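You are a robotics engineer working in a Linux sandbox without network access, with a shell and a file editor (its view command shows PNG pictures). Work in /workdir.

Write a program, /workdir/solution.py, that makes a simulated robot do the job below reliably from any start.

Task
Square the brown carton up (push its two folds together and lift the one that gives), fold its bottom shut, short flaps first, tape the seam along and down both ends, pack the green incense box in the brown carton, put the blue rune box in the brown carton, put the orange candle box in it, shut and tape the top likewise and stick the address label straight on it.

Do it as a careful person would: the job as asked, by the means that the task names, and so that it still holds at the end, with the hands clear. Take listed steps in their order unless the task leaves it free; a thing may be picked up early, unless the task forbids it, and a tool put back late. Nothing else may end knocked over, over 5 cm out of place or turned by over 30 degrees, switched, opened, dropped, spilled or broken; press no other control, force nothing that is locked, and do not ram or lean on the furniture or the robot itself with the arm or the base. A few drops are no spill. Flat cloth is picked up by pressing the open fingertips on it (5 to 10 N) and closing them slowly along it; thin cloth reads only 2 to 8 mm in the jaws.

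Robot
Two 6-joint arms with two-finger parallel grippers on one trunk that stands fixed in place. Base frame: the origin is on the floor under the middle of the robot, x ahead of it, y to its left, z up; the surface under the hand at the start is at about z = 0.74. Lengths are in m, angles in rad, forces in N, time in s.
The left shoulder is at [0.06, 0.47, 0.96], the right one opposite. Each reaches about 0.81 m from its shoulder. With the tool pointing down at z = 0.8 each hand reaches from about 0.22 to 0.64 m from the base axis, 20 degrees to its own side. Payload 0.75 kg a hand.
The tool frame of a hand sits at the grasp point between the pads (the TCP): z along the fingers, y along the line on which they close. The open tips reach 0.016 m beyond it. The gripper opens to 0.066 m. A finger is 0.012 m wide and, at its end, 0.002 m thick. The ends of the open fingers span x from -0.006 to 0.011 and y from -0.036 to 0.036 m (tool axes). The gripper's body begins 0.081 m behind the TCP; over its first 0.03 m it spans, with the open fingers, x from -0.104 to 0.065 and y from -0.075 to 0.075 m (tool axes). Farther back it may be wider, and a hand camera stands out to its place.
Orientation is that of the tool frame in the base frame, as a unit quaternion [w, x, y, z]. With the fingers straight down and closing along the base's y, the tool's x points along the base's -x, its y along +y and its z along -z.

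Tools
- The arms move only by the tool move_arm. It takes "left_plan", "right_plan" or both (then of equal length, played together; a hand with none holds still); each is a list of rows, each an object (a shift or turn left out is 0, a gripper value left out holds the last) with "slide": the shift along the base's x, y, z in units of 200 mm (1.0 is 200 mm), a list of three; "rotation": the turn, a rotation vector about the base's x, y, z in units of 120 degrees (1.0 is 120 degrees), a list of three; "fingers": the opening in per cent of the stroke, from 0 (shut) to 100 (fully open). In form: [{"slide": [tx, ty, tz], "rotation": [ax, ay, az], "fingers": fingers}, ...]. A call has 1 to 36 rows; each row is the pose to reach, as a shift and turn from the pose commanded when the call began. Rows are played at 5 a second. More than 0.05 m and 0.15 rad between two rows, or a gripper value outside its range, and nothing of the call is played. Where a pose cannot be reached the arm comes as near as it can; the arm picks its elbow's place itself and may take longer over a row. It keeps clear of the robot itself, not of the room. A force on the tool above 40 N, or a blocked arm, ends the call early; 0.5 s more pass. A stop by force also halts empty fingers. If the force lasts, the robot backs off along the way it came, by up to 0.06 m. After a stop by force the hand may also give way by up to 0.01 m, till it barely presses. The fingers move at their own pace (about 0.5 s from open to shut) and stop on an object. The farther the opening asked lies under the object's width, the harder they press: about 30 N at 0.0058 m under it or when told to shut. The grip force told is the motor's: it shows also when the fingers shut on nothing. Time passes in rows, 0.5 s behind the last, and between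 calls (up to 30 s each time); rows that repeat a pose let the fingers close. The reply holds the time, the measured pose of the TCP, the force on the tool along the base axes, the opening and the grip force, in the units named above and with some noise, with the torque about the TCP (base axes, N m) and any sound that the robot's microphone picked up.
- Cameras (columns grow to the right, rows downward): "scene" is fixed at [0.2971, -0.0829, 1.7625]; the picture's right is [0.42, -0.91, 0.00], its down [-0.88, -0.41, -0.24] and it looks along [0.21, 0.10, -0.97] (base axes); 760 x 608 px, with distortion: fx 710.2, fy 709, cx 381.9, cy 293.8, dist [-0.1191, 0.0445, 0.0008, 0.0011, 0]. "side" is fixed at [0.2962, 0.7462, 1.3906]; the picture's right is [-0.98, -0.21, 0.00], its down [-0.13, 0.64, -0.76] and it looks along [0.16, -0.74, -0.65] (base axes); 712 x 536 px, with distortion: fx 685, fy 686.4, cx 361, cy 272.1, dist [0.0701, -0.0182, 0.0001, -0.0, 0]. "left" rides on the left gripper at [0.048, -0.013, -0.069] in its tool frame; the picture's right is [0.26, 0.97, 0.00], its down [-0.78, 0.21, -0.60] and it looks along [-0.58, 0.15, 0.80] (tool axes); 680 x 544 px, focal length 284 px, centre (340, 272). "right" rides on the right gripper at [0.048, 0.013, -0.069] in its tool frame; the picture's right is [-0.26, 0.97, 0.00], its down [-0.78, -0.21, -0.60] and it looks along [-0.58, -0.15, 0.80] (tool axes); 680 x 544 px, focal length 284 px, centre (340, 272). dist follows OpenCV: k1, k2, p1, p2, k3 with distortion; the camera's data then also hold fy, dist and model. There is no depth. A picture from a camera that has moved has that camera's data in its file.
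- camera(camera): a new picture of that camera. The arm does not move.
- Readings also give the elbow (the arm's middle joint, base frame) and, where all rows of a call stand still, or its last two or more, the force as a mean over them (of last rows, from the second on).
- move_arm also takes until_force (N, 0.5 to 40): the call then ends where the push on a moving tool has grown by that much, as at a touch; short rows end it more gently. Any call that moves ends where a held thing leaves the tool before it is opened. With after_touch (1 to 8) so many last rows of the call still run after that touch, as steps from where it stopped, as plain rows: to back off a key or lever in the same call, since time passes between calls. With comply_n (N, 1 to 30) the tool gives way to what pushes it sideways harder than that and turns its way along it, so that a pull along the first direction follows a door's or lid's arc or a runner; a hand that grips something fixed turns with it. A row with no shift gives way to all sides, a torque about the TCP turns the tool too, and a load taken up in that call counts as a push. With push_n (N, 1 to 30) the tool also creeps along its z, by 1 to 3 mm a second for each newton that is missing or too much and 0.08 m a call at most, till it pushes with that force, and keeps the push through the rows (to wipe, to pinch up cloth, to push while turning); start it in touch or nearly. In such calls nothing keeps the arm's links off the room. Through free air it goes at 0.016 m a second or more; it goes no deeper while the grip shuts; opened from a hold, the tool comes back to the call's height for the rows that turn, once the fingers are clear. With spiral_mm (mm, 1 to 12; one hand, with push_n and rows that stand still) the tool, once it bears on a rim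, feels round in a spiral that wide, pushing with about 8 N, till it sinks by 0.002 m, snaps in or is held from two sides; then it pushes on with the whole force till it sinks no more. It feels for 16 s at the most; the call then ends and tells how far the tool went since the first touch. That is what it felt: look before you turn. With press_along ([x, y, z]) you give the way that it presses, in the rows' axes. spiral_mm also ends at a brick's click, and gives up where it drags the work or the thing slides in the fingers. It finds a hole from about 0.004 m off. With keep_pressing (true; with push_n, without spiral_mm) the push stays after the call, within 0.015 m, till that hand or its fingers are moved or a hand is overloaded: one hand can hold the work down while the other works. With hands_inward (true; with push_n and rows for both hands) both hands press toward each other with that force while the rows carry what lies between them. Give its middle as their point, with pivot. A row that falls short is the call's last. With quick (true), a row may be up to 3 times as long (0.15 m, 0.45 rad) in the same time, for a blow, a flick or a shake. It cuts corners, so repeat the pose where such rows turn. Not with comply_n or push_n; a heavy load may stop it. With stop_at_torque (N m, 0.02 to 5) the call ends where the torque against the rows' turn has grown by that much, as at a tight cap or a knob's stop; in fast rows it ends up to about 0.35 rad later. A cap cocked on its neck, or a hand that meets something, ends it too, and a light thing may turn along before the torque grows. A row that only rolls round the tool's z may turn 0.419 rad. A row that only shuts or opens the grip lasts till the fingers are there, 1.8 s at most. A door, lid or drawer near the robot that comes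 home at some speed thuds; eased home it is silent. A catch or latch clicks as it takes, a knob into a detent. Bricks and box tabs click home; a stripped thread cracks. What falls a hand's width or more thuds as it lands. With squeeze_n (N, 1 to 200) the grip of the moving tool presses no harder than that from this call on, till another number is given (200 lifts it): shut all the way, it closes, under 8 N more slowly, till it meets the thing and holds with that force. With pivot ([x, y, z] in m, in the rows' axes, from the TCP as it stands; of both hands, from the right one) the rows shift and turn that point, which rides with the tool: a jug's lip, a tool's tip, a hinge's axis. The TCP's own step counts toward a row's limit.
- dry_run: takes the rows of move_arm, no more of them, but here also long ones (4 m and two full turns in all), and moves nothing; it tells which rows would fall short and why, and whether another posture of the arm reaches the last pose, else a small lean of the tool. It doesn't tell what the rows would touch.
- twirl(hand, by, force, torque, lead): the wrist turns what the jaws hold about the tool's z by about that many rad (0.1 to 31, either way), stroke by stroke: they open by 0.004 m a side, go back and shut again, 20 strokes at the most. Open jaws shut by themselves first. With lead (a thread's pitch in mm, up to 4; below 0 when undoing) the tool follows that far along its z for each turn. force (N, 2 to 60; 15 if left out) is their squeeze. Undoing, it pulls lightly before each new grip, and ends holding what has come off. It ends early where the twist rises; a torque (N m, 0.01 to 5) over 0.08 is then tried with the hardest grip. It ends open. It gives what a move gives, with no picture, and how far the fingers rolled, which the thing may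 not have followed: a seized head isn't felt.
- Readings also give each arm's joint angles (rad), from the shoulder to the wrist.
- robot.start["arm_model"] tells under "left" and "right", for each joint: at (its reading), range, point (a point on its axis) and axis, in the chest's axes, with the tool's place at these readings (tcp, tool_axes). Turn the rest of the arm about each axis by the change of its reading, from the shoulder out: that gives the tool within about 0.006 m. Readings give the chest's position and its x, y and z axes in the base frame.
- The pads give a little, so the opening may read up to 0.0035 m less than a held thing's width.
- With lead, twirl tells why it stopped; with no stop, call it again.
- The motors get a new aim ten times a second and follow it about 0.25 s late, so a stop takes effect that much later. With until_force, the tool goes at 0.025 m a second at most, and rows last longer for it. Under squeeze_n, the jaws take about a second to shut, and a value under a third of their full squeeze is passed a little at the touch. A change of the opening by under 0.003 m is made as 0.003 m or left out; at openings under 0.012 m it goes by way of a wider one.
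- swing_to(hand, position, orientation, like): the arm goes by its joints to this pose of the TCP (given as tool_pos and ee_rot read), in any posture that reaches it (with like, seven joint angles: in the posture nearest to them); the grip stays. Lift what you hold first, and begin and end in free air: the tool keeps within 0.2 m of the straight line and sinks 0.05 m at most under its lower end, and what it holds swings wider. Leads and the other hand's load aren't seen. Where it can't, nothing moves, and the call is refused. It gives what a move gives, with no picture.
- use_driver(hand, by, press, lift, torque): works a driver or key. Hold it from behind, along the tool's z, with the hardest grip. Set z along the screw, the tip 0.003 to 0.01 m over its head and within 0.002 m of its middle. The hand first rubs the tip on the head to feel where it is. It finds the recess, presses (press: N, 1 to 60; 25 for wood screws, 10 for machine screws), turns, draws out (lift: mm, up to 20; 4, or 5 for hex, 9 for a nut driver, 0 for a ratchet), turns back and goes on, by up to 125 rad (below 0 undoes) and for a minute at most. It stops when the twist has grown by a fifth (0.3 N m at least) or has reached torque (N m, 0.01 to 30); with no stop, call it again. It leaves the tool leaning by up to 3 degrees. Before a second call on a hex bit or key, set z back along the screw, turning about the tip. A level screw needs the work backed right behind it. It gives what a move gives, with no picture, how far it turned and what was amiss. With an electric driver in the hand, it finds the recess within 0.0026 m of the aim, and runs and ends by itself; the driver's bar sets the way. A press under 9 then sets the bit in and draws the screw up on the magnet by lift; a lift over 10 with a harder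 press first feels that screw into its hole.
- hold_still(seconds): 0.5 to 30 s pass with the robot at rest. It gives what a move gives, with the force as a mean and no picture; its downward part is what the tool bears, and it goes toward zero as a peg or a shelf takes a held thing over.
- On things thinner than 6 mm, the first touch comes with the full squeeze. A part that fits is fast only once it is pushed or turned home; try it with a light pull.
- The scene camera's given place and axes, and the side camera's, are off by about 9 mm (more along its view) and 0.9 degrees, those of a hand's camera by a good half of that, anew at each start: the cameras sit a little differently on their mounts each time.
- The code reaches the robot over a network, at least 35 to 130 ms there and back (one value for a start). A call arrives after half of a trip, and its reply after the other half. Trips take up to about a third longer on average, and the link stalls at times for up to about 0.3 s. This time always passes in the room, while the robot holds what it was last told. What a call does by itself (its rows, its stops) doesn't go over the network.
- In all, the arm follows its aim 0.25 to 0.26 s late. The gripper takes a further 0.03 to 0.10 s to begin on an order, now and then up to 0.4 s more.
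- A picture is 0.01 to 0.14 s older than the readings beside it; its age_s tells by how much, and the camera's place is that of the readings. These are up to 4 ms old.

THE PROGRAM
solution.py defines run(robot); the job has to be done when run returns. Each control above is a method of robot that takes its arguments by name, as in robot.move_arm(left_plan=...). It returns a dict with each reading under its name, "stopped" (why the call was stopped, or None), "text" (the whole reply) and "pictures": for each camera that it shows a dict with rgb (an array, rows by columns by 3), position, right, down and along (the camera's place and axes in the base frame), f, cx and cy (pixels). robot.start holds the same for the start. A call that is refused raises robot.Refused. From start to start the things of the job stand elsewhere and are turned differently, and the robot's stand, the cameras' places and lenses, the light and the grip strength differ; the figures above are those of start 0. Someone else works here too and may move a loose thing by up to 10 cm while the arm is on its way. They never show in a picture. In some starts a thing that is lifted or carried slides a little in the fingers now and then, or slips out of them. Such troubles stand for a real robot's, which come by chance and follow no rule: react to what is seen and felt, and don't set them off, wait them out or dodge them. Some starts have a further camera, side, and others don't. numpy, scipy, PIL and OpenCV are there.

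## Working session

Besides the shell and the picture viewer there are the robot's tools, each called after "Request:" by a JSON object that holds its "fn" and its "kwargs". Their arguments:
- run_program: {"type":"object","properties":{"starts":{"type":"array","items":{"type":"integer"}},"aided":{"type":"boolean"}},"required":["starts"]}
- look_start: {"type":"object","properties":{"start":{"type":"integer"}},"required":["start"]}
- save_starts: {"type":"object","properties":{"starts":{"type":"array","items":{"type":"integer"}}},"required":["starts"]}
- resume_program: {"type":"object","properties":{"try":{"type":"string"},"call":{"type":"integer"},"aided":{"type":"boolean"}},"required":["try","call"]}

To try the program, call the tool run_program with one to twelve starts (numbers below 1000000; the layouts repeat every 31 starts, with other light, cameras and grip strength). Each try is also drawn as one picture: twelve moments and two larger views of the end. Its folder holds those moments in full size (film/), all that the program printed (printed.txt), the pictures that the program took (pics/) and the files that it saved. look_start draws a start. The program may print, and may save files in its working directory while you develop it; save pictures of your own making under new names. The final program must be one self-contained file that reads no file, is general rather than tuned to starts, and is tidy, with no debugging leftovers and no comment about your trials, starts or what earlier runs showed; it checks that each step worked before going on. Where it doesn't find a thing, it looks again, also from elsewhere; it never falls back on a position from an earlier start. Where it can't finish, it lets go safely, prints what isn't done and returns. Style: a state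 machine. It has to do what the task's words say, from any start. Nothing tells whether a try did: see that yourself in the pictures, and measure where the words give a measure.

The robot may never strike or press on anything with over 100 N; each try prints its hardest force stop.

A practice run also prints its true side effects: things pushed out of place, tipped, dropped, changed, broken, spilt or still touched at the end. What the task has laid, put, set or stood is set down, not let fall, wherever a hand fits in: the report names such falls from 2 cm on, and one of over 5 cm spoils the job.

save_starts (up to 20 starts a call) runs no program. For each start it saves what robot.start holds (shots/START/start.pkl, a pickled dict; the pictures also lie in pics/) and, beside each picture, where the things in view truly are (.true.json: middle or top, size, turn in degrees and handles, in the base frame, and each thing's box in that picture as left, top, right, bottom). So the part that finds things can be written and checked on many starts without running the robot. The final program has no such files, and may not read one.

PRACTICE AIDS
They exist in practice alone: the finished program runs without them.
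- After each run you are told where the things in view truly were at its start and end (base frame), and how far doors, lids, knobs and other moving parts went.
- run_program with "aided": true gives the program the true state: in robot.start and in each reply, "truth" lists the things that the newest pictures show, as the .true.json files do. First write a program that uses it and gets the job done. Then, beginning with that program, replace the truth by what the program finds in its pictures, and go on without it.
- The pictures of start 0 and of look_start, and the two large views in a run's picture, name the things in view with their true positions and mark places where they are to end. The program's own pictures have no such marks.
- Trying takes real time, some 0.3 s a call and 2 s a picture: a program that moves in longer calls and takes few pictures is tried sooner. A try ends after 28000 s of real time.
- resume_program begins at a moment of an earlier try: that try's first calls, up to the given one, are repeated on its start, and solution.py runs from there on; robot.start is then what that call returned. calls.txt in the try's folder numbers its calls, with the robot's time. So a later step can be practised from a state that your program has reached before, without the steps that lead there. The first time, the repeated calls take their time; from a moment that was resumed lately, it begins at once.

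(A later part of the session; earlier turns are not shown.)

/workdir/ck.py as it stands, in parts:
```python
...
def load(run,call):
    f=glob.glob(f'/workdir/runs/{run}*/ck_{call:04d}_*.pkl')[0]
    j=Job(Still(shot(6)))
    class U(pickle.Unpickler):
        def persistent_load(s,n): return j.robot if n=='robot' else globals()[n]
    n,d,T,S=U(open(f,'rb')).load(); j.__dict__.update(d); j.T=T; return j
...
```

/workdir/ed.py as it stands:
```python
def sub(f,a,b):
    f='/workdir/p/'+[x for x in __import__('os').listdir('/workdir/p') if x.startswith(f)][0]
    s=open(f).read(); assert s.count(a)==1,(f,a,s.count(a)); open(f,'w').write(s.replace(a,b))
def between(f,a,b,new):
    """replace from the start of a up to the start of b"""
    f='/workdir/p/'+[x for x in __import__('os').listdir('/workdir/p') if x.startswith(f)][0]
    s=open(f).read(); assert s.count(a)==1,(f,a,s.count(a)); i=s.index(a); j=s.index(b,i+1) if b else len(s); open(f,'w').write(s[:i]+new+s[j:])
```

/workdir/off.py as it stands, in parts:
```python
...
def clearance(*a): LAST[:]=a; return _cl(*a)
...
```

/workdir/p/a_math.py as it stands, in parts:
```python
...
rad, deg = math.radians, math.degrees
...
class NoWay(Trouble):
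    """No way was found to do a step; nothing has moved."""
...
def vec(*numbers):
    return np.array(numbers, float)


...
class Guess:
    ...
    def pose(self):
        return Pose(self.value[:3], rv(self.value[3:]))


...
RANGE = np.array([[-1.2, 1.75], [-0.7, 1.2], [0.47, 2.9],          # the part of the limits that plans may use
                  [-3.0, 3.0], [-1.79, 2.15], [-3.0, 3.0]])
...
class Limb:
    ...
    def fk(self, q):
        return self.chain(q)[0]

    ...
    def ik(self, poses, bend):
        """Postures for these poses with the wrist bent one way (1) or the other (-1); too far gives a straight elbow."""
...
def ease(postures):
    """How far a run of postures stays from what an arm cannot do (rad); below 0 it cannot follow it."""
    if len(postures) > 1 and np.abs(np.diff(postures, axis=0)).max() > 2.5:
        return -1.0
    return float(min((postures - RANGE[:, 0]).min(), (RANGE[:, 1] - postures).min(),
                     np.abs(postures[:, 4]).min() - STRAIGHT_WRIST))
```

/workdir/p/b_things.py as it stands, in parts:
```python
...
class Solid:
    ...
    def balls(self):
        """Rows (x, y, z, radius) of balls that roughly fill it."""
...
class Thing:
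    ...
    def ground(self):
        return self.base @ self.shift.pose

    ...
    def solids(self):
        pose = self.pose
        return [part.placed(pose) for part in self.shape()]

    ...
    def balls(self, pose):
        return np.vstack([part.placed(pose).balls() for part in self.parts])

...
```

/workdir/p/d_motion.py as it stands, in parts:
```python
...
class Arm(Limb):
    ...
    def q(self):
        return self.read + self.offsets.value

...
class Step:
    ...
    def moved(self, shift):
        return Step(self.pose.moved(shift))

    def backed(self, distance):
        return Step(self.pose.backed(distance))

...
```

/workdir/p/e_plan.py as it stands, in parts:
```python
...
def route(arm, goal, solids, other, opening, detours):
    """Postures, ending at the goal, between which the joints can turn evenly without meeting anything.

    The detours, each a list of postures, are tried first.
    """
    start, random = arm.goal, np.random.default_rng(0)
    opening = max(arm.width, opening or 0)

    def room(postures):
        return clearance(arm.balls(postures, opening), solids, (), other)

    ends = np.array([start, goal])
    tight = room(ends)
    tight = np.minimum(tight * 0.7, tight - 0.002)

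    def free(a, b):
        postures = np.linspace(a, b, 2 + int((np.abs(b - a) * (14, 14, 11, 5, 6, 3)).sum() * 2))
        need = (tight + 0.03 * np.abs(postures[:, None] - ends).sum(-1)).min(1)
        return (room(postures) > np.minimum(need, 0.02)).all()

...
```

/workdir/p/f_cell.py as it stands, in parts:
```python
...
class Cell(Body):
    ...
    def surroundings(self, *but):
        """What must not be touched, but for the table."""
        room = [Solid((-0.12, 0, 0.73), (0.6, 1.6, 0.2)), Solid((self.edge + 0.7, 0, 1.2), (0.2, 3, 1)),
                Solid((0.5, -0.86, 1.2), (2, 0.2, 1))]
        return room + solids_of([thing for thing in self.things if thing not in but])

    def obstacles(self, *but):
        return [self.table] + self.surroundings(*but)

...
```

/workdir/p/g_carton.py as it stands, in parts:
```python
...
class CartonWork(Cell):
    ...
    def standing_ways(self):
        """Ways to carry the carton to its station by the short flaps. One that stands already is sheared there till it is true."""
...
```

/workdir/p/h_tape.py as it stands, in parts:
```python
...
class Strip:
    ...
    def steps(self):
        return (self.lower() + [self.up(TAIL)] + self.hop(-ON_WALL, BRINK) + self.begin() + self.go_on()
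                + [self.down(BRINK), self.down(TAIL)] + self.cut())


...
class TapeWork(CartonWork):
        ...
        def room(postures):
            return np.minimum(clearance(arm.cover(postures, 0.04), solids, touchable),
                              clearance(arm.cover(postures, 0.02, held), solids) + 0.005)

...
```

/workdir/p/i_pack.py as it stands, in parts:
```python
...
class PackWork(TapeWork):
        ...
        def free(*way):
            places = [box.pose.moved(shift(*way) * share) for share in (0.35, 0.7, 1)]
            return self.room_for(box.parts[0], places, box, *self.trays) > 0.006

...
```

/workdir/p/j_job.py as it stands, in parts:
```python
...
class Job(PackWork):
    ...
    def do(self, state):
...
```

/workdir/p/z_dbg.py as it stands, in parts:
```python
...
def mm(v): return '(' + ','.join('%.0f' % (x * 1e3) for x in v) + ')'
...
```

```bash
cd /workdir && sed -n 95,240p p/a_math.py
```

```text
        self.p = np.array(p, float)
        self.R = np.eye(3) if R is None else R

    def __matmul__(self, other):
        if isinstance(other, Pose):
            return Pose(self.p + self.R @ other.p, self.R @ other.R)
        return np.asarray(other, float) @ self.R.T + self.p

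    def inv(self):
        return Pose(-self.R.T @ self.p, self.R.T)

    def moved(self, shift):
        return Pose(self.p + shift, self.R)

    def backed(self, distance):
        return self.moved(-self.R[:, 2] * distance)

    def toward(self, other, t):
        return Pose(self.p + (other.p - self.p) * t, rv(lg(other.R @ self.R.T) * t) @ self.R)

    def gap(self, other):
        return norm(other.p - self.p), norm(lg(other.R @ self.R.T))

    @property
    def yaw(self):
        return math.atan2(self.R[1, 0], self.R[0, 0])


def flat_pose(x, y, yaw, z=0.0):
    return Pose((x, y, z), Rz(yaw))


def aim(heading, lean, roll=0.0):
    """Tool axes (angles in degrees): fingers down, leant so that they point towards the heading."""
    return Rz(rad(heading)) @ Ry(rad(180 - lean)) @ Rz(rad(roll))


class Guess:
    """Numbers to be estimated: what is expected, how far off that may be (0: fixed) and the best value so far."""

    def __init__(self, expected, spread):
        self.expected, self.spread = np.array(expected, float), np.array(spread, float)
        self.value = self.expected.copy()

    @property
    def pose(self):
        return Pose(self.value[:3], rv(self.value[3:]))


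# ------------------------------------------------------------------ arm model

UPPER_ARM, FOREARM, HAND_LENGTH, ELBOW_BEND = 0.30594, 0.3, 0.1997, 0.1974
LIMITS = np.array([[-3.054, 3.054], [-1.815, 1.2217], [0.035, 3.107],
                   [-3.054, 3.054], [-1.8326, 2.199], [-3.054, 3.054]])
RANGE = np.array([[-1.2, 1.75], [-0.7, 1.2], [0.47, 2.9],          # the part of the limits that plans may use
                  [-3.0, 3.0], [-1.79, 2.15], [-3.0, 3.0]])
STRAIGHT_WRIST = 0.2                                                # tool paths keep the wrist bent by more than this
STIFFNESS = vec(78, 340, 320, 48, 110, 25)
STROKE = 0.066
TIP, FORE_CORNER, REAR_CORNER = vec(0.003, 0, 0.016), vec(-0.003, 0, 0.016), vec(0.0095, 0, 0.016)

# The hand as balls (x, y, z, radius; tool frame). A finger's y counts from its pad.
FINGER_BALLS = np.array([(x, r, z, r) for z, r, across in (
    (13.5, 2.5, (-1, 7)), (5, 3.5, (-3.5, 9)), (-5, 5, (-6, 10)), (-17, 7.5, (-8, 11)), (-33, 10.5, (-11, 12)),
    (-52, 14, (-14, 14)), (-72, 15, (-8, 8))) for x in across]) / 1000
HAND_BALLS = np.array([(0, y, -97, 18) for y in (-60, -30, 0, 30, 60)] + [
    (53, 0, -83, 17), (32, 0, -97, 12), (-82, 0, -118, 28), (-45, 0, -118, 18), (0, 0, -125, 32), (0, 0, -162, 31),
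    (0, 0, -200, 37)]) / 1000
FINGERTIPS = 20         # so many of an arm's first balls make up the fingers' free ends


class Limb:
    """The geometry of the left arm (side 1) or the right one (side -1)."""

    def __init__(self, side):
        self.side, self.mounting = side, Guess(np.zeros(3), (0.004, 0.0025, 0.0025))

    @property
    def shoulder(self):
        return vec(0.06, 0.47 * self.side, 0.96) + self.mounting.value

    def chain(self, q):
        """For one posture or many: the tool's pose, the elbow, the wrist and the joints' axes."""
        m = -self.side
        R = Rz(m * q[..., 0]) @ Ry(q[..., 1] + ELBOW_BEND)
        elbow, pitch = self.shoulder + R[..., 2] * UPPER_ARM, R[..., 1]
        R = R @ Ry(q[..., 2] - ELBOW_BEND)
        wrist, fore = elbow + R[..., 2] * FOREARM, R[..., 2]
        R = R @ Rz(m * q[..., 3])
        nod = R[..., 1]
        R = R @ Ry(q[..., 4]) @ Rz(m * q[..., 5])
        return Pose(wrist + R[..., 2] * HAND_LENGTH, R), elbow, wrist, (m * Z, pitch, pitch, m * fore, nod, m * R[..., 2])

    def fk(self, q):
        return self.chain(q)[0]

    def jacobian(self, q):
        tool, elbow, wrist, axes = self.chain(q)
        points = np.array([self.shoulder] * 2 + [elbow] + [wrist] * 3)
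        return tool, np.vstack([np.cross(axes, tool.p - points).T, np.transpose(axes)])

    def ik(self, poses, bend):
        """Postures for these poses with the wrist bent one way (1) or the other (-1); too far gives a straight elbow."""
        m, R = -self.side, np.array([pose.R for pose in poses])
        w = np.array([pose.p for pose in poses]) - R[..., 2] * HAND_LENGTH - self.shoulder
        c = ((w * w).sum(-1) - UPPER_ARM ** 2 - FOREARM ** 2) / (2 * UPPER_ARM * FOREARM)
        waist, elbow = np.arctan2(w[:, 1], w[:, 0]), np.arccos(np.clip(c, -1, 1))
        lift = (np.arctan2(np.hypot(w[:, 0], w[:, 1]), w[:, 2])
                - np.arctan2(FOREARM * np.sin(elbow), UPPER_ARM + FOREARM * np.cos(elbow)))
        M = bend * np.swapaxes(Rz(waist) @ Ry(lift + elbow), 1, 2) @ R
        return np.column_stack([m * waist, lift - ELBOW_BEND, elbow + ELBOW_BEND - np.maximum(c - 1, 0),
                                m * np.arctan2(M[:, 1, 2], M[:, 0, 2]), bend * np.arccos(np.clip(bend * M[:, 2, 2], -1, 1)),
                                m * np.arctan2(M[:, 2, 1], -M[:, 2, 0])])

    def sag_and_friction(self, q):
        """How far a joint's command has to lead its reading: against gravity, and against friction."""
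        tool, elbow, wrist, axes = self.chain(q)
        base, along = self.shoulder, tool.R[:, 2]
        links = [(0.8, base + (elbow - base) * 0.7), (0.32, elbow + (wrist - elbow) * 0.35),
                 (0.41, elbow + (wrist - elbow) * 0.8), (0.1, wrist + along * 0.04),
                 (0.55, wrist + along * 0.1 - tool.R[:, 0] * 0.01)]
        torque, mass, moment = np.zeros(6), 0.0, np.zeros(3)
        for j, pivot in zip(range(5, 0, -1), (wrist, wrist, wrist, elbow, base)):
            mass, moment = mass + links[j - 1][0], moment + links[j - 1][0] * links[j - 1][1]
            lever = moment - mass * pivot
            torque[j] = 9.81 * (lever[0] * axes[j][1] - lever[1] * axes[j][0])
        sag = vec(0, -1.85, 0.9, 0, -1.0, 0) - vec(0, 2.85, 2.9, 16, 7, 0) * torque
        return sag * 1e-3, vec(4.9, 4.0 + 1.2 * abs(torque[1]), 8.5, 4.3, 3.2, 7.5) * 1e-3

    def cover(self, postures, opening, held=None):
        """Middles (posture, ball, 3) and radii of the balls that cover the arm and what it holds."""
        fingers = [(FINGER_BALLS + vec(0, opening / 2, 0, 0)) * vec(1, side, 1, 1) for side in (1, -1)]
        own = np.vstack([np.stack(fingers, 1).reshape(-1, 4), HAND_BALLS] + ([] if held is None else [held]))
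        tool, elbow, wrist, _ = self.chain(postures)
        links = [wrist + (elbow - wrist) * t for t in np.linspace(0.15, 1, 7)]
        links += [elbow + (self.shoulder - elbow) * t for t in (0.2, 0.4, 0.6)]
        middles = np.concatenate([tool.p[:, None] + own[:, :3] @ np.swapaxes(tool.R, 1, 2), np.stack(links, 1)], 1)
        return middles, np.r_[own[:, 3], 0.04, 0.04, 0.034, 0.03, 0.03, 0.035, 0.05, 0.05, 0.05, 0.05]


def ease(postures):
    """How far a run of postures stays from what an arm cannot do (rad); below 0 it cannot follow it."""
    if len(postures) > 1 and np.abs(np.diff(postures, axis=0)).max() > 2.5:
        return -1.0
    return float(min((postures - RANGE[:, 0]).min(), (RANGE[:, 1] - postures).min(),
                     np.abs(postures[:, 4]).min() - STRAIGHT_WRIST))
```

```bash
cd /workdir && export OMP_NUM_THREADS=1 OPENBLAS_NUM_THREADS=1 && cat > t50.py <<'EOF'
exec(open('ck.py').read())
j=load('096_start136',101)
ways=j.standing_ways()
for a,w in ways.items(): print(a.hand,w.option,w.ease,w.room,w.postures[0],a.goal, mm(w.steps[0].pose.p))
R=j.right;L=j.left
g=ways[R].postures[0]
names=[('table',j.table)]+[(t.name+str(i),s) for t in j.things for i,s in enumerate(t.solids())]
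for q,lab in((g,'goal'),(R.goal,'start')):
    b=R.balls(q[None],0.04)
    print(lab,[(n,round(float(clearance(b,[s])[0]),4)) for n,s in names if clearance(b,[s])[0]<0.039], clearance(b,[],(),L.balls(ways[L].postures[:1],0.04)))
print('gun',mm(j.gun.centre),deg(j.gun.ground.yaw))
for oth,lab in((L.balls(ways[L].postures[:1],0.04),'left there'),(L.balls(),'left as is')):
    t=time.time()
    try: print(lab,route(R,g,j.obstacles(),oth,0.04,([],)))
    except Trouble as e: print(lab,e)
    print(time.time()-t)
EOF
python3 t50.py; sed -n 1,92p p/a_math.py | grep -v '^$' | head -60
```

```text
left (25, -0.015, 180) 0.2635602801400546 2.511055509553102 [ 1.3725  0.7627  1.5242 -1.4095  1.0677  2.1774] [ 0.7731  0.2064  1.486   0.4127  0.9008 -0.7032] (331,-17,853)
right (25, -0.015, 180) 0.19082247051704604 0.9847422465668378 [ 1.3171  0.3393  2.4515 -1.5487  1.1121  2.7528] [-0.0622 -0.1913  1.9596  0.6783  1.293  -1.5371] (307,-239,853)
goal [('brown carton5', 0.013), ('brown carton7', 0.0293)] [0.04]
start [] [0.04]
gun (434,-334,773) -163.79148966400993
left there no free way for the right arm
4.2443928718566895
left as is no free way for the right arm
4.403091192245483
"""Erect a carton, tape it, pack three boxes, shut it and label it, with two soft arms."""
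import itertools
import math
from collections import Counter
from enum import Enum
from functools import partial
import cv2
import numpy as np
from scipy.spatial.distance import cdist
from scipy.spatial.transform import Rotation
X, Y, Z = np.eye(3)
rad, deg = math.radians, math.degrees
class Trouble(Exception):
    """A step did not turn out as it should."""
class NoWay(Trouble):
    """No way was found to do a step; nothing has moved."""
# ------------------------------------------------------------------ geometry
def vec(*numbers):
    return np.array(numbers, float)
def norm(v):
    return float(np.linalg.norm(v))
def unit(v):
    return v / np.maximum(np.linalg.norm(v, axis=-1, keepdims=True), 1e-12)
def wrap(angle, period=2 * math.pi):
    return (angle + period / 2) % period - period / 2
def ramp(start, end, step):
    """Values from start (left out) to end, at most a step apart."""
    return np.linspace(start, end, max(1, math.ceil(abs(end - start) / step)) + 1)[1:]
def rv(v):
    """Rotation matrix of a rotation vector."""
    return cv2.Rodrigues(np.array(v, float))[0]
def lg(R):
    """Rotation vector of a rotation matrix."""
    w = vec(R[2, 1] - R[1, 2], R[0, 2] - R[2, 0], R[1, 0] - R[0, 1]) / 2
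    s, c = norm(w), (R[0, 0] + R[1, 1] + R[2, 2] - 1) / 2
    if c < -0.9:
        return Rotation.from_matrix(R).as_rotvec()
    return w if s < 1e-9 else w * (math.atan2(s, c) / s)
def spin(axis, angle):
    """Rotation matrix, or matrices, about a coordinate axis."""
    i, j, R = (axis + 1) % 3, (axis + 2) % 3, np.zeros(np.shape(angle) + (3, 3))
    c, s = np.cos(angle), np.sin(angle)
    R[..., axis, axis], R[..., i, i], R[..., j, j], R[..., j, i], R[..., i, j] = 1, c, c, s, -s
    return R
def Rx(angle):
    return spin(0, angle)
def Ry(angle):
    return spin(1, angle)
def Rz(angle):
    return spin(2, angle)
def from_quat(q):
    return Rotation.from_quat(np.roll(q, -1)).as_matrix()
def to_quat(R):
    return np.roll(Rotation.from_matrix(R).as_quat(), 1).tolist()
class Pose:
    """A rigid frame; `@` chains frames or maps points."""
```

```bash
cd /workdir && export OMP_NUM_THREADS=1 OPENBLAS_NUM_THREADS=1 && cat >> t50.py <<'EOF'
oth=L.balls(ways[L].postures[:1],0.04)
for k in range(6):
    for d in (-0.1,0.1,-0.3,0.3):
        q=g.copy(); q[k]+=d; print(k,d,'%.3f'%clearance(R.balls(q[None],0.066),j.obstacles(),(),oth)[0],end=' | ')
    print()
print(R.width, clearance(R.balls(g[None],0.066),j.obstacles(),(),oth))
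b=R.balls(g[None],0.066)
print([(n,round(float(clearance(b,[s])[0]),4)) for n,s in names if clearance(b,[s])[0]<0.039])
EOF
python3 t50.py | tail -8
```

```text
0 -0.1 0.008 | 0 0.1 -0.006 | 0 -0.3 -0.016 | 0 0.3 -0.007 | 
1 -0.1 0.007 | 1 0.1 0.010 | 1 -0.3 0.026 | 1 0.3 -0.024 | 
2 -0.1 0.007 | 2 0.1 0.004 | 2 -0.3 -0.002 | 2 0.3 -0.016 | 
3 -0.1 0.005 | 3 0.1 0.010 | 3 -0.3 0.008 | 3 0.3 -0.002 | 
4 -0.1 0.004 | 4 0.1 0.012 | 4 -0.3 -0.016 | 4 0.3 -0.001 | 
5 -0.1 0.014 | 5 0.1 0.015 | 5 -0.3 0.015 | 5 0.3 0.018 | 
0.0658 [0.0148]
[('brown carton5', 0.0242), ('brown carton7', 0.0293)]
```

```bash
cd /workdir && export OMP_NUM_THREADS=1 OPENBLAS_NUM_THREADS=1 && cat > e1.py <<'EOF'
from ed import *
between('e_', '    for vias in detours:', None, '''    def shortened(postures):
        """The postures after the first, less those that can be left out."""
        if len(postures) < 2:
            return []
        reach = next(i for i in range(len(postures) - 1, 0, -1) if i == 1 or free(postures[0], postures[i]))
        return [postures[reach]] + shortened(postures[reach:])

    for vias in detours:
        if all(free(a, b) for a, b in zip([start] + vias, vias + [goal])):
            return vias + [goal]
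    trees = [[[start]], [[goal]]]           # for each end, the chains of postures that lead away from it
    for attempt in range(800):
        for end, near, far in ((0, *trees), (1, *trees[::-1])):
            creeping = attempt > 60 and attempt % 3 > 0
            chain, wild = near[random.integers(len(near)) * creeping], min(1.0, 0.15 + attempt / 120)
            step = ((ends[1 - end] - chain[-1]) * random.uniform(0, 0.5) * random.integers(0, 2, 6)
                    - vec(0, 0.6, 0, 0, 0, 0) * random.uniform(0.1, 1) + random.normal(0, wild, 6) * (0.3, 0.2, 0.4, 1, 0.7, 1))
            via = np.clip(chain[-1] + step * (random.uniform(0.2, 1) ** 2 if creeping else 1), RANGE[:, 0], RANGE[:, 1])
            if not free(chain[-1], via):
                continue
            near.append(chain + [via])
            for partner in far[:1] + sorted(far[1:], key=lambda chain: np.abs(chain[-1] - via).sum())[:2]:
                if free(via, partner[-1]):
                    return shortened((near[-1] + partner[::-1])[::1 - 2 * end])
    raise NoWay(f"no free way for the {arm.hand} arm")
''')
EOF
python3 e1.py; python3 t50.py | sed -n 6,20p | cut -c1-400
```

```text
left there [array([ 0.7042, -0.2884,  2.0996, -0.5241,  1.2972,  2.5919]), array([ 1.5191,  0.199 ,  2.4688, -1.5924,  1.2265,  2.862 ]), array([ 1.3164,  0.3301,  2.4507, -1.5448,  1.1463,  2.7479]), array([ 1.3171,  0.3393,  2.4515, -1.5487,  1.1121,  2.7528])]
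5.139760971069336
left as is [array([ 0.7042, -0.2884,  2.0996, -0.5241,  1.2972,  2.5919]), array([ 1.5191,  0.199 ,  2.4688, -1.5924,  1.2265,  2.862 ]), array([ 1.3164,  0.3301,  2.4507, -1.5448,  1.1463,  2.7479]), array([ 1.3171,  0.3393,  2.4515, -1.5487,  1.1121,  2.7528])]
5.096346139907837
0 -0.1 0.008 | 0 0.1 -0.006 | 0 -0.3 -0.016 | 0 0.3 -0.007 | 
1 -0.1 0.007 | 1 0.1 0.010 | 1 -0.3 0.026 | 1 0.3 -0.024 | 
2 -0.1 0.007 | 2 0.1 0.004 | 2 -0.3 -0.002 | 2 0.3 -0.016 | 
3 -0.1 0.005 | 3 0.1 0.010 | 3 -0.3 0.008 | 3 0.3 -0.002 | 
4 -0.1 0.004 | 4 0.1 0.012 | 4 -0.3 -0.016 | 4 0.3 -0.001 | 
5 -0.1 0.014 | 5 0.1 0.015 | 5 -0.3 0.015 | 5 0.3 0.018 | 
0.0658 [0.0148]
[('brown carton5', 0.0242), ('brown carton7', 0.0293)]
```

```bash
cd /workdir && export OMP_NUM_THREADS=1 OPENBLAS_NUM_THREADS=1 && cat > e1.py <<'EOF'
from ed import *
sub('e_', "    start, random = arm.goal, np.random.default_rng(0)\n", "    start, random, caution = arm.goal, np.random.default_rng(0), 1.0\n")
sub('e_', "        return (room(postures) > np.minimum(need, 0.02)).all()", "        return (room(postures) > np.minimum(need, np.minimum(need, 0.02) * caution)).all()")
sub('e_', "    for attempt in range(800):\n", "    for attempt in range(800):\n        caution = np.interp(attempt, (150, 600), (1, 0.35))\n")
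sub('e_', "    The detours, each a list of postures, are tried first.\n", "    The detours, each a list of postures, are tried first. The longer the search lasts, the less room will do.\n")
EOF
python3 e1.py; python3 t50.py | sed -n 6,9p | cut -c1-400; cat p/h_tape.py
```

```text
left there [array([ 0.7042, -0.2884,  2.0996, -0.5241,  1.2972,  2.5919]), array([ 1.5191,  0.199 ,  2.4688, -1.5924,  1.2265,  2.862 ]), array([ 1.3164,  0.3301,  2.4507, -1.5448,  1.1463,  2.7479]), array([ 1.3171,  0.3393,  2.4515, -1.5487,  1.1121,  2.7528])]
5.230375051498413
left as is [array([ 0.8661, -0.7   ,  2.1463, -0.2154,  0.5827, -0.104 ]), array([ 1.1154,  0.0081,  2.1873, -0.6756,  0.289 ,  2.7975]), array([ 1.3164,  0.3301,  2.4507, -1.5448,  1.1463,  2.7479]), array([ 1.3171,  0.3393,  2.4515, -1.5487,  1.1121,  2.7528])]
3.7623956203460693


# ------------------------------------------------------------------ taping

ON_WALL, ON_TOP, TAIL = HALF_LENGTH + ROLLER, BOARD - 0.0005 + ROLLER, -0.046     # places of the roller's middle
BRINK, LANDING = -0.007, -0.099                         # at the top of an end, and at the start of the seam
PRIED = ((0.0001, 0.0003, 0.002, 0.004, 0.008), (0, 2, 9, 16, 25))      # jaws' extra opening, and the gun's turn in them
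TAPE_SHOWS = 0.18                                       # by so much tape is stronger in colour than card
SLIPPING = (0.008, 0.003, 0.008, 0.025, 0.07, 0.025)    # spreads of a thing's pose between the fingers
LEANS = (-15, -8, -22)                                  # of the fingers on the gun's handle


def gun_grip(lean):
    """The tool in the gun's frame: only the pads are on the handle, as near to the roll as leaves that free to turn."""
    return touch(Pose(), vec(-0.177 + 0.0008 * lean, 0.032, -0.0135), aim(0, lean, 180)).pose


class Strip:
    """The gun hand's steps for a strip: up the right end, along the seam, down the left end, and the cut.

    A hard push across the gun pries the jaws open, so on the ends it lies as flat as the table and the arm allow:
    at the slopes steep and low at the strip's ends, and flatter towards the top.
    """

    def __init__(self, top, grasp, steep, low):
        self.top, self.grasp = top, grasp
        self.steep, self.low = (steep, min(176, steep + 18)), (low, max(-4, low - 16))
        self.along = self.level = 0.0       # how far off the carton has been felt to be

    def at(self, x, z, slope=92, ahead=0.0, down=0.0):
        gun = self.top @ Pose((x + self.along, 0, z + self.level), Rx(rad(-90)) @ Rz(rad(180 - slope)))
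        return Step(gun @ self.grasp.inv(), self.top.R @ vec(ahead, 0, -down), self.grasp.p)

    def up(self, z, force=0.0, off=0.0):
        return self.at(-ON_WALL - off, z, np.interp(z, (TAIL, 0), self.steep), force)

    def down(self, z, force=0.0, off=0.0):
        return self.at(ON_WALL + off, z, np.interp(z, (TAIL, 0), self.low), -force)

    def roller(self, hand, sag):
        """Where the roller is, by the pose of the hand and the degrees that the gun sags between the jaws."""
        hand = self.top.inv() @ hand
        lever = hand.R @ self.grasp.p
        return hand.p + Ry(math.copysign(rad(sag), lever[0])) @ lever - vec(self.along, 0, self.level)

    def lower(self):
        return [self.at(-ON_WALL - 0.025, 0.03), self.up(0, off=0.025), self.up(TAIL, off=0.016)]

    def hop(self, x, z):
        """From there on the right end to over the seam. Pressed round the edge lying flat, the gun would cut its tape."""
        return [self.at(x - 0.005, z, self.steep[1]), self.at(x - 0.006, z + 0.012, self.steep[1] - 15),
                self.at(-ON_WALL + 0.004, 0.03, 120), self.at(LANDING - 0.002, 0.028, 98)]

    def land(self, x):
        return [self.at(x, ON_TOP, 98), self.at(x + 0.002, ON_TOP, 98, 1.5, 8)]

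    def begin(self):
        at = self.at
        return [at(-0.085, ON_TOP, 98, 1, 10), at(-0.02, ON_TOP, 95, 1, 10), at(-0.01, ON_TOP), at(-0.008, ON_TOP + 0.012)]

    def go_on(self):
        at = self.at
        return [at(-0.018, ON_TOP + 0.008), at(-0.016, ON_TOP), at(-0.012, ON_TOP, 90, 0, 9), at(0.054, ON_TOP, 68, 0, 9),
                at(0.114, ON_TOP, 50, 0, 8), at(0.123, ON_TOP, 47, 0, 3), at(0.138, ON_TOP, 22 + self.low[1] / 2),
                self.down(BRINK, off=0.014)]

    def cut(self):
        return [self.at(ON_WALL, TAIL, 66, -3), self.at(ON_WALL + 0.04, TAIL, 66), self.at(ON_WALL + 0.045, 0.07, 68)]

    def steps(self):
        return (self.lower() + [self.up(TAIL)] + self.hop(-ON_WALL, BRINK) + self.begin() + self.go_on()
                + [self.down(BRINK), self.down(TAIL)] + self.cut())


def holding_shut(top, lean):
    """The other hand's steps: its open fingers press both long flaps down, one on either side of the seam."""
    def at(x, z, force=0.0):
        return touch(top, vec(x, 0, z), aim(180, lean), REAR_CORNER, -Z * force)

    return [at(0.05, 0.075), at(0.05, 0.05), at(0.05, 0.003, 18), at(0.05, 0.006), at(0.055, 0.04), at(0.1, 0.05)]


def bracing(top, x, heading, lean):
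    """Then it steadies the carton from the far flap, beside the tape."""
    def at(z, force=0.0):
        return touch(top, vec(x, -0.058, z), aim(heading, lean), REAR_CORNER, -Z * force)

    return [at(0.035), at(0.003), at(0.003, 22), at(0.003), at(0.04)]


class TapeWork(CartonWork):
    """Fetching the tape gun, taping the seam with it and putting it back."""

    def __init__(self, robot):
        super().__init__(robot)
        self.gun_home = None            # where the gun belongs while it is in use

    def regrasp(self, arm, views, pivots):
        """Learn from pictures how the thing in a hand lies. It may have slid along its x, and pivoted by one of these angles."""
        held, pin, pivot, slide = Thing(arm.thing.name, arm.thing.parts, arm.grasp), Pose(X * 0.003), 0, 0

        def score(pivot, slide):
            held.put(arm.pose @ pin @ Pose(R=Ry(rad(pivot))) @ pin.inv() @ Pose(arm.grasp.R[:, 0] * slide), SLIPPING)
            return showing(held, views, self.things)

        for _ in range(2):
            pivot = max(pivots, key=lambda pivot: score(pivot, slide))
            slide = max(np.r_[-0.012:0.04:0.004], key=lambda slide: score(pivot, slide))
        score(pivot, slide)
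        fit([held], views, self.things, (12, 8, 4, 2))
        seen = agreement(held, views, self.things) > SURE * 0.7
        if seen:
            arm.carry(arm.thing, arm.pose.inv() @ held.pose)
        return seen

    def take(self, arm, thing, grasp, least):
        """Close a hand on a thing that it has been put around."""
        self.grip([arm], 0)
        if arm.width < least:
            raise Trouble(f"the {arm.hand} hand has missed the {thing.name}")
        arm.carry(thing, grasp)
        arm.origin = arm.aim
        self.things = [other for other in self.things if other is not thing]

    def release(self, arm, opening):
        arm.carry(None)
        self.grip([arm], opening)

    # -------------------------------------------------------------- the gun

    def carry_gun(self, goal):
        """Take the gun to a posture so that its weight twists it least between the pads.

        If need be, the wrist turns over on the way while it is nearly straight and the forearm nearly level.
        """
        arm = self.right
        start, detours = arm.goal, [[]]
        for lift, pitch, share in around((0.3, 0, 0.6, -0.3), (0, 0.15, 0.3, -0.15), (0.5, 0, 1)):
            level = (start[0] + (goal[0] - start[0]) * share, lift, math.pi / 2 - lift - pitch)
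            detours.append([vec(*level, q[3], math.copysign(0.25, q[4]), q[5]) for q in (start, goal)])

        def cost(vias):
            ends = [start, *vias, goal]
            R = arm.fk(np.vstack([np.linspace(a, b, 12) for a, b in zip(ends, ends[1:])])).R
            twist = np.abs((np.cross(R @ arm.load[1], Z) * R[..., 1]).sum(-1)).max() * self.gun.weight
            return max(twist, 0.15) + 0.004 * np.abs(np.diff(ends, axis=0)).sum()

        self.travel(arm, goal, detours=sorted(detours, key=cost))

    def tipping(self, home, lying, hanging, twist, towards, swivel, tilt):
        """Steps from over the lying gun to the lifted one, given the grip for either. It is first stood up on its toe.

        Where the wrist cannot turn far enough, the gun lies a little twisted about the grip.
        """
        home = home @ flat_pose(*lying.p[:2], rad(twist)) @ Pose(-lying.p * (1, 1, 0))
        corners, side = np.vstack([part.corners() for part in self.gun.parts]), Rz(rad(towards)) @ X
        toe, steps = corners[np.argmax(corners @ (side - Z))], []
        for t in np.linspace(0, 1, 7):
            gun = Pose(toe, Rz(rad(swivel) * t ** 1.5) @ rv(np.cross(Z, side) * rad(tilt) * t)) @ Pose(-toe)
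            gun = gun.moved(Z * (corners[:, 2].min() - (gun @ corners)[:, 2].min()))
            steps.append(Step(home @ gun @ lying.toward(hanging, t)))
        return ([steps[0].moved(home.R @ vec(-0.005, 0, 0.055))] + steps
                + [steps[-1].moved(Z * 0.03), steps[-1].moved(Z * 0.08)])

    def gun_way(self, home, grips):
        """The best way to take the gun from a pose, or lay it there, with one of these pairs of grips."""
        arm, gun = self.right, self.gun
        solids, touchable = self.surroundings(gun, *self.trays), [self.table] + solids_of(self.trays)
        held = gun.balls(grips[0][1].inv())

        def room(postures):
            return np.minimum(clearance(arm.cover(postures, 0.04), solids, touchable),
                              clearance(arm.cover(postures, 0.02, held), solids) + 0.005)

        options = around(range(len(grips)), (0, 8, -8, 15, -15), (0, 25, -25, 50, -50, 65, -65), range(-120, 121, 30),
                         (79, 70))
        way = best_way(arm, lambda k, *rest: self.tipping(home, *grips[k], *rest), options, room,
                       strays((0, 0, 0, 0, 79), (0.04, 0.006, 0.001, 0.0008, 0.012)))
        if way is None:
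            raise NoWay("the tape gun is out of reach")
        return way

    def fetching(self):
        """The best way to take the gun from where it lies, and the grip that it gives."""
        grips = [(gun_grip(lean),) * 2 for lean in LEANS]
        way = self.gun_way(self.gun.pose, grips)
        return way, grips[way.option[0]][0]

    def take_gun(self):
        arm, gun = self.right, self.gun
        self.spot(gun)
        way, grip = self.fetching()
        self.approach({arm: way}, 0.04)
        self.confirm(gun, arm)
        steps = self.tipping(gun.pose, grip, grip, *way.option[1:])
        self.follow({arm: [steps[1].toward(steps[0], 0.25)]}, 0.015)
        self.settle(arm)
        self.follow({arm: [steps[1].moved(-Z * 0.001)]}, 0.004)
        self.take(arm, gun, grip.inv(), 0.012)
        self.gun_home = self.gun_home or gun.pose
        arm.load = (Z * 4, arm.grasp @ vec(-0.175, 0.04, 0))
        self.follow({arm: steps[2:-2]}, 0.012)
        arm.carry(gun, arm.grasp)
        self.follow({arm: steps[-2:]}, 0.012)

    def put_gun_back(self):
        """Stand the gun on its toe and lay it down; if need be, it pivots between the pads as it goes down."""
        arm, gun = self.right, self.gun
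        grip = arm.grasp.inv()
        way = self.gun_way(self.gun_home, [(grip, grip)] + [(Pose(grip.p, gun_grip(lean).R), grip) for lean in LEANS])
        self.carry_gun(way.postures[-1])
        self.follow({arm: [way.steps[-2], way.steps[-3].moved(Z * 0.012)]}, 0.02)
        self.settle(arm)
        self.follow({arm: way.steps[-3:-2]}, 0.004)
        arm.load = (Z * 4, arm.grasp @ vec(-0.175, 0.04, 0))
        self.follow({arm: way.steps[-4:0:-1]}, 0.012)
        gun.put(self.gun_home @ gun.rest.inv())
        self.release(arm, 0.04)
        self.follow({arm: way.steps[:1]})
        self.things.append(gun)
        self.rest(arm)
        if self.track(gun, self.visit(arm, gun.centre) + [self.picture(self.scene)]) < SURE:
            self.spot(gun)
        astray = norm(gun.centre - self.gun_home @ gun.pose.inv() @ gun.centre)
        if astray > 0.04 or gun.pose.gap(self.gun_home)[1] > rad(26):
            raise Trouble("the tape gun has not come to lie in its place")
        self.gun_home = None

    # -------------------------------------------------------------- the seam

    def taping_ways(self, grasp):
        """Ways for the gun hand, and for the other one holding and bracing."""
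        left, right, carton = self.left, self.right, self.carton
        if abs(wrap(carton.ground.yaw - rad(132))) > rad(25):
            raise NoWay("the carton is turned the wrong way for taping")
        held, solids = self.gun.balls(grasp), self.obstacles(carton, self.gun)
        tape = best_way(right, lambda *slopes: Strip(carton.top, grasp, *slopes).steps(),
                        around((172, 162, 152, 147, 141, 134), (2, 10, 14, 17, 20, 23, 27, 35)),
                        lambda postures: clearance(right.cover(postures, 0.02, held), solids),
                        strays((172, 2), (0.003, 0.01)), enough=0.006)
        if tape is None:
            raise NoWay("the seam is out of the gun's reach")
        along = (carton.top.inv() @ right.fk(tape.postures[::3]).p)[:, 0]
        first, second = [swept(right.cover(tape.postures[::3][part], 0.02, held)) for part in (along < 0, along > -0.06)]
        hold = self.plan(left, lambda lean: holding_shut(carton.top, lean), around((45, 55, 35, 25)), strays(45, [0.003]),
                         moving=[carton], opening=STROKE, other=first, least=-0.005)
        brace = self.plan(left, lambda *option: bracing(carton.top, *option),
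                          around((-0.03, 0.02, 0.06), (135, 120, 150), (58, 50, 66)),
                          strays((-0.03, 135, 58), (0.5, 0.002, 0.004)), moving=[carton], other=second, least=-0.005)
        return {"tape": tape, "hold": hold, "brace": brace}

    def taping_place(self):
        def place(ahead, aside, turn):
            return flat_pose(max(0.455, self.edge + 0.08) + ahead, aside, rad(124 + turn))

        return self.place_for(partial(self.taping_ways, self.fetching()[1].inv()),
                              around((0, 0.02, 0.04, -0.02), (-0.07, -0.09, -0.05, -0.025, 0, 0.03), (0, 8, 16)), place,
                              strays((0, -0.07, 0), (1.5, 1.5, 0.003)))

    def poise_gun(self):
        """Hang the gun beside the seam's end. It pivots between the pads as it is carried, so look how it hangs."""
        left, right = self.left, self.right
        for pivots in (np.r_[-60:40:3], np.r_[-6:7:3], (0,)):
            self.carry_gun(self.taping_ways(right.grasp)["tape"].postures[0])
            self.settle(right)
            before, roll = right.grasp, right.pose @ right.grasp @ self.gun.parts[1].pose.p
            views = self.glance(left, roll, 0.27, deg(self.carton.ground.yaw) - 205, 55) + [self.picture(self.scene)]
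            if not self.regrasp(right, views, pivots):
                raise Trouble("the tape gun is not to be made out in the hand")
            if before.gap(right.grasp)[0] < 0.008:
                break

    def tape(self):
        """Lay one strip. It is sound if it rips off the roll low on the first end and does not snap from there to the cut."""
        left, right, carton = self.left, self.right, self.carton
        self.poise_gun()
        tape, hold, brace = self.taping_ways(right.grasp).values()
        holds = self.come_to(carton, {left: hold}, STROKE)[left]
        strip, width = Strip(carton.top, right.grasp, *tape.option), right.width

        def roller():
            return strip.roller(right.pose, np.interp(right.width - width, *PRIED))

        def go(steps, pace=0.008):
            self.follow({right: steps}, pace)

        def roll(wall, z, goal, force):
            """Meet an end wall at a height and roll along it to another; gives what is heard up to each height."""
            self.settle(right)
            go([wall(z), wall(z, 2)])
            x, way, sounds = roller()[0], np.sign(goal - z), []
            strip.along += np.clip(x - math.copysign(ON_WALL, x), -0.012, 0.012)
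            go([wall(z, force - 1)])
            for _ in range(14):
                height = roller()[2]
                sounds.append((height, self.listen()))
                if (goal - height) * way < 0.003:
                    break
                z += way * np.clip((goal - height) * way * 0.8, 0.004, 0.011)
                go([wall(z, force)])
            return sounds

        self.follow({left: holds[1:3]}, 0.006)
        carton.expect(**{name: (90, 0) for name in carton.FLAPS})
        go(strip.lower(), 0.015)
        self.listen()
        first = roll(strip.up, TAIL, BRINK, 8)
        go(strip.hop(*roller()[::2]))
        self.settle(right)
        go(strip.land(LANDING))
        if roller()[0] < 0.004 - HALF_LENGTH:
            go([strip.at(LANDING, 0.026, 98)] + strip.land(LANDING + 0.008))
        strip.level += np.clip(roller()[2] - ON_TOP, -0.006, 0.006)
        go(strip.begin())

        self.follow({left: holds[3:]}, 0.012)
        self.travel(left, brace.postures[0], 0)
        self.follow({left: brace.anew()[1:3]}, 0.008)
        go(strip.go_on())
        last = roll(strip.down, BRINK + 0.002, TAIL + 0.004, 7)
        go(strip.cut())
        self.follow({left: brace.anew()[3:]}, 0.01)
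        self.carry_gun(tape.postures[0])
        return (any(sound for height, sound in first if height < TAIL + 0.014)
                and not any("snap" in sound for height, sound in first + last if height > TAIL + 0.014))

    def tape_shows(self, views, line, aside):
        """For points on a line of the carton: how much stronger their colour is than that so far aside (nan if hidden)."""
        points = self.carton.top @ (line[:, None] + Y * vec(-0.007, 0.007, -aside, aside)[:, None])
        votes = []
        for view in views:
            seen, strength = view.shows(points), View.sample(view.strength, view.project(points))
            card = np.median(strength[:, 2:][seen[:, 2:]]) if seen[:, 2:].any() else np.nan
            votes.append(np.where(seen[:, :2].all(1), strength[:, :2].min(1) - card, np.nan))
        return np.fmax.reduce(votes)

    def look_at_tape(self):
        """Whether tape covers the whole seam, and whether it goes down the left end; also reads the long flaps."""
        carton, views = self.carton, self.look_round()
        share = self.locate(views, **{name: (90, 0) for name in carton.FLAPS})
        seam = self.tape_shows(views, np.linspace((-0.1, 0, BOARD), (0.1, 0, BOARD), 17), 0.062)
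        if share < SURE or (seam > TAPE_SHOWS).mean() < 0.3:
            if self.locate(views, near=(50, 25), far=(50, 25)) < SURE:
                raise Trouble("the carton is not as expected")
            return False, False
        facing = [view for view in views if (carton.top.inv() @ view.pose.p)[0] > HALF_LENGTH + 0.08] or views
        tail = self.tape_shows(facing, np.linspace((HALF_LENGTH, 0, -0.008), (HALF_LENGTH, 0, -0.036), 5), 0.05)
        return not (seam < TAPE_SHOWS).any(), not (tail < TAPE_SHOWS).any()
```

```bash
cd /workdir && export OMP_NUM_THREADS=1 OPENBLAS_NUM_THREADS=1 && cat > t51.py <<'EOF'
exec(open('ck.py').read())
j=load('096_start136',101)
ways=j.standing_ways(); R=j.right;L=j.left
g=ways[R].postures[0]; oth=L.balls(ways[L].postures[:1],0.04)
P=R.fk(g); print(P.R)
names=[('table',j.table)]+[(t.name+str(i),s) for t in j.things for i,s in enumerate(t.solids())]+[('room%d'%i,s) for i,s in enumerate(j.surroundings()[:3])]
for back in (0,0.01,0.02,0.04):
  for up in (0,0.01,0.02,0.04,0.08):
    q=R.ik([P.backed(back).moved(Z*up)],1); b=R.balls(q,0.066)
    print(back,up,'%.2f'%ease(q),'%.2f'%np.abs(q[0]-g).sum(),[(n,round(float(clearance(b,[s])[0]),4)) for n,s in names if clearance(b,[s])[0]<0.03])
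EOF
python3 t51.py
```

```text
[[-0.4203  0.1055  0.9012]
 [ 0.0446  0.9944 -0.0956]
 [-0.9063  0.     -0.4226]]
0 0 0.25 0.00 [('brown carton5', 0.0242), ('brown carton7', 0.0293), ('room0', 0.0148)]
0 0.01 0.29 0.10 [('brown carton5', 0.022), ('brown carton7', 0.0221), ('room0', 0.0192)]
0 0.02 0.33 0.21 [('brown carton5', 0.0199), ('brown carton7', 0.0156), ('room0', 0.0255)]
0 0.04 0.42 0.41 [('brown carton5', 0.0165), ('brown carton7', 0.0026)]
0 0.08 0.43 0.85 [('brown carton7', 0.0269)]
0.01 0 0.26 0.12 [('brown carton5', 0.0277), ('room0', 0.0085)]
0.01 0.01 0.30 0.23 [('brown carton5', 0.0258), ('brown carton7', 0.026), ('room0', 0.0151)]
0.01 0.02 0.35 0.33 [('brown carton5', 0.0241), ('brown carton7', 0.0194), ('room0', 0.0232)]
0.01 0.04 0.40 0.53 [('brown carton5', 0.0227), ('brown carton7', 0.0115)]
0.01 0.08 0.40 0.97 []
0.02 0 0.28 0.25 [('room0', 0.0051)]
0.02 0.01 0.32 0.35 [('brown carton7', 0.0298), ('room0', 0.0139)]
0.02 0.02 0.36 0.45 [('brown carton7', 0.0238), ('room0', 0.0233)]
0.02 0.04 0.36 0.66 [('brown carton7', 0.0209)]
0.02 0.08 0.36 1.09 []
0.04 0 0.29 0.49 [('room0', 0.0099)]
0.04 0.01 0.29 0.60 [('room0', 0.0199)]
0.04 0.02 0.29 0.70 [('room0', 0.0299)]
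0.04 0.04 0.29 0.90 []
0.04 0.08 0.29 1.33 []
```

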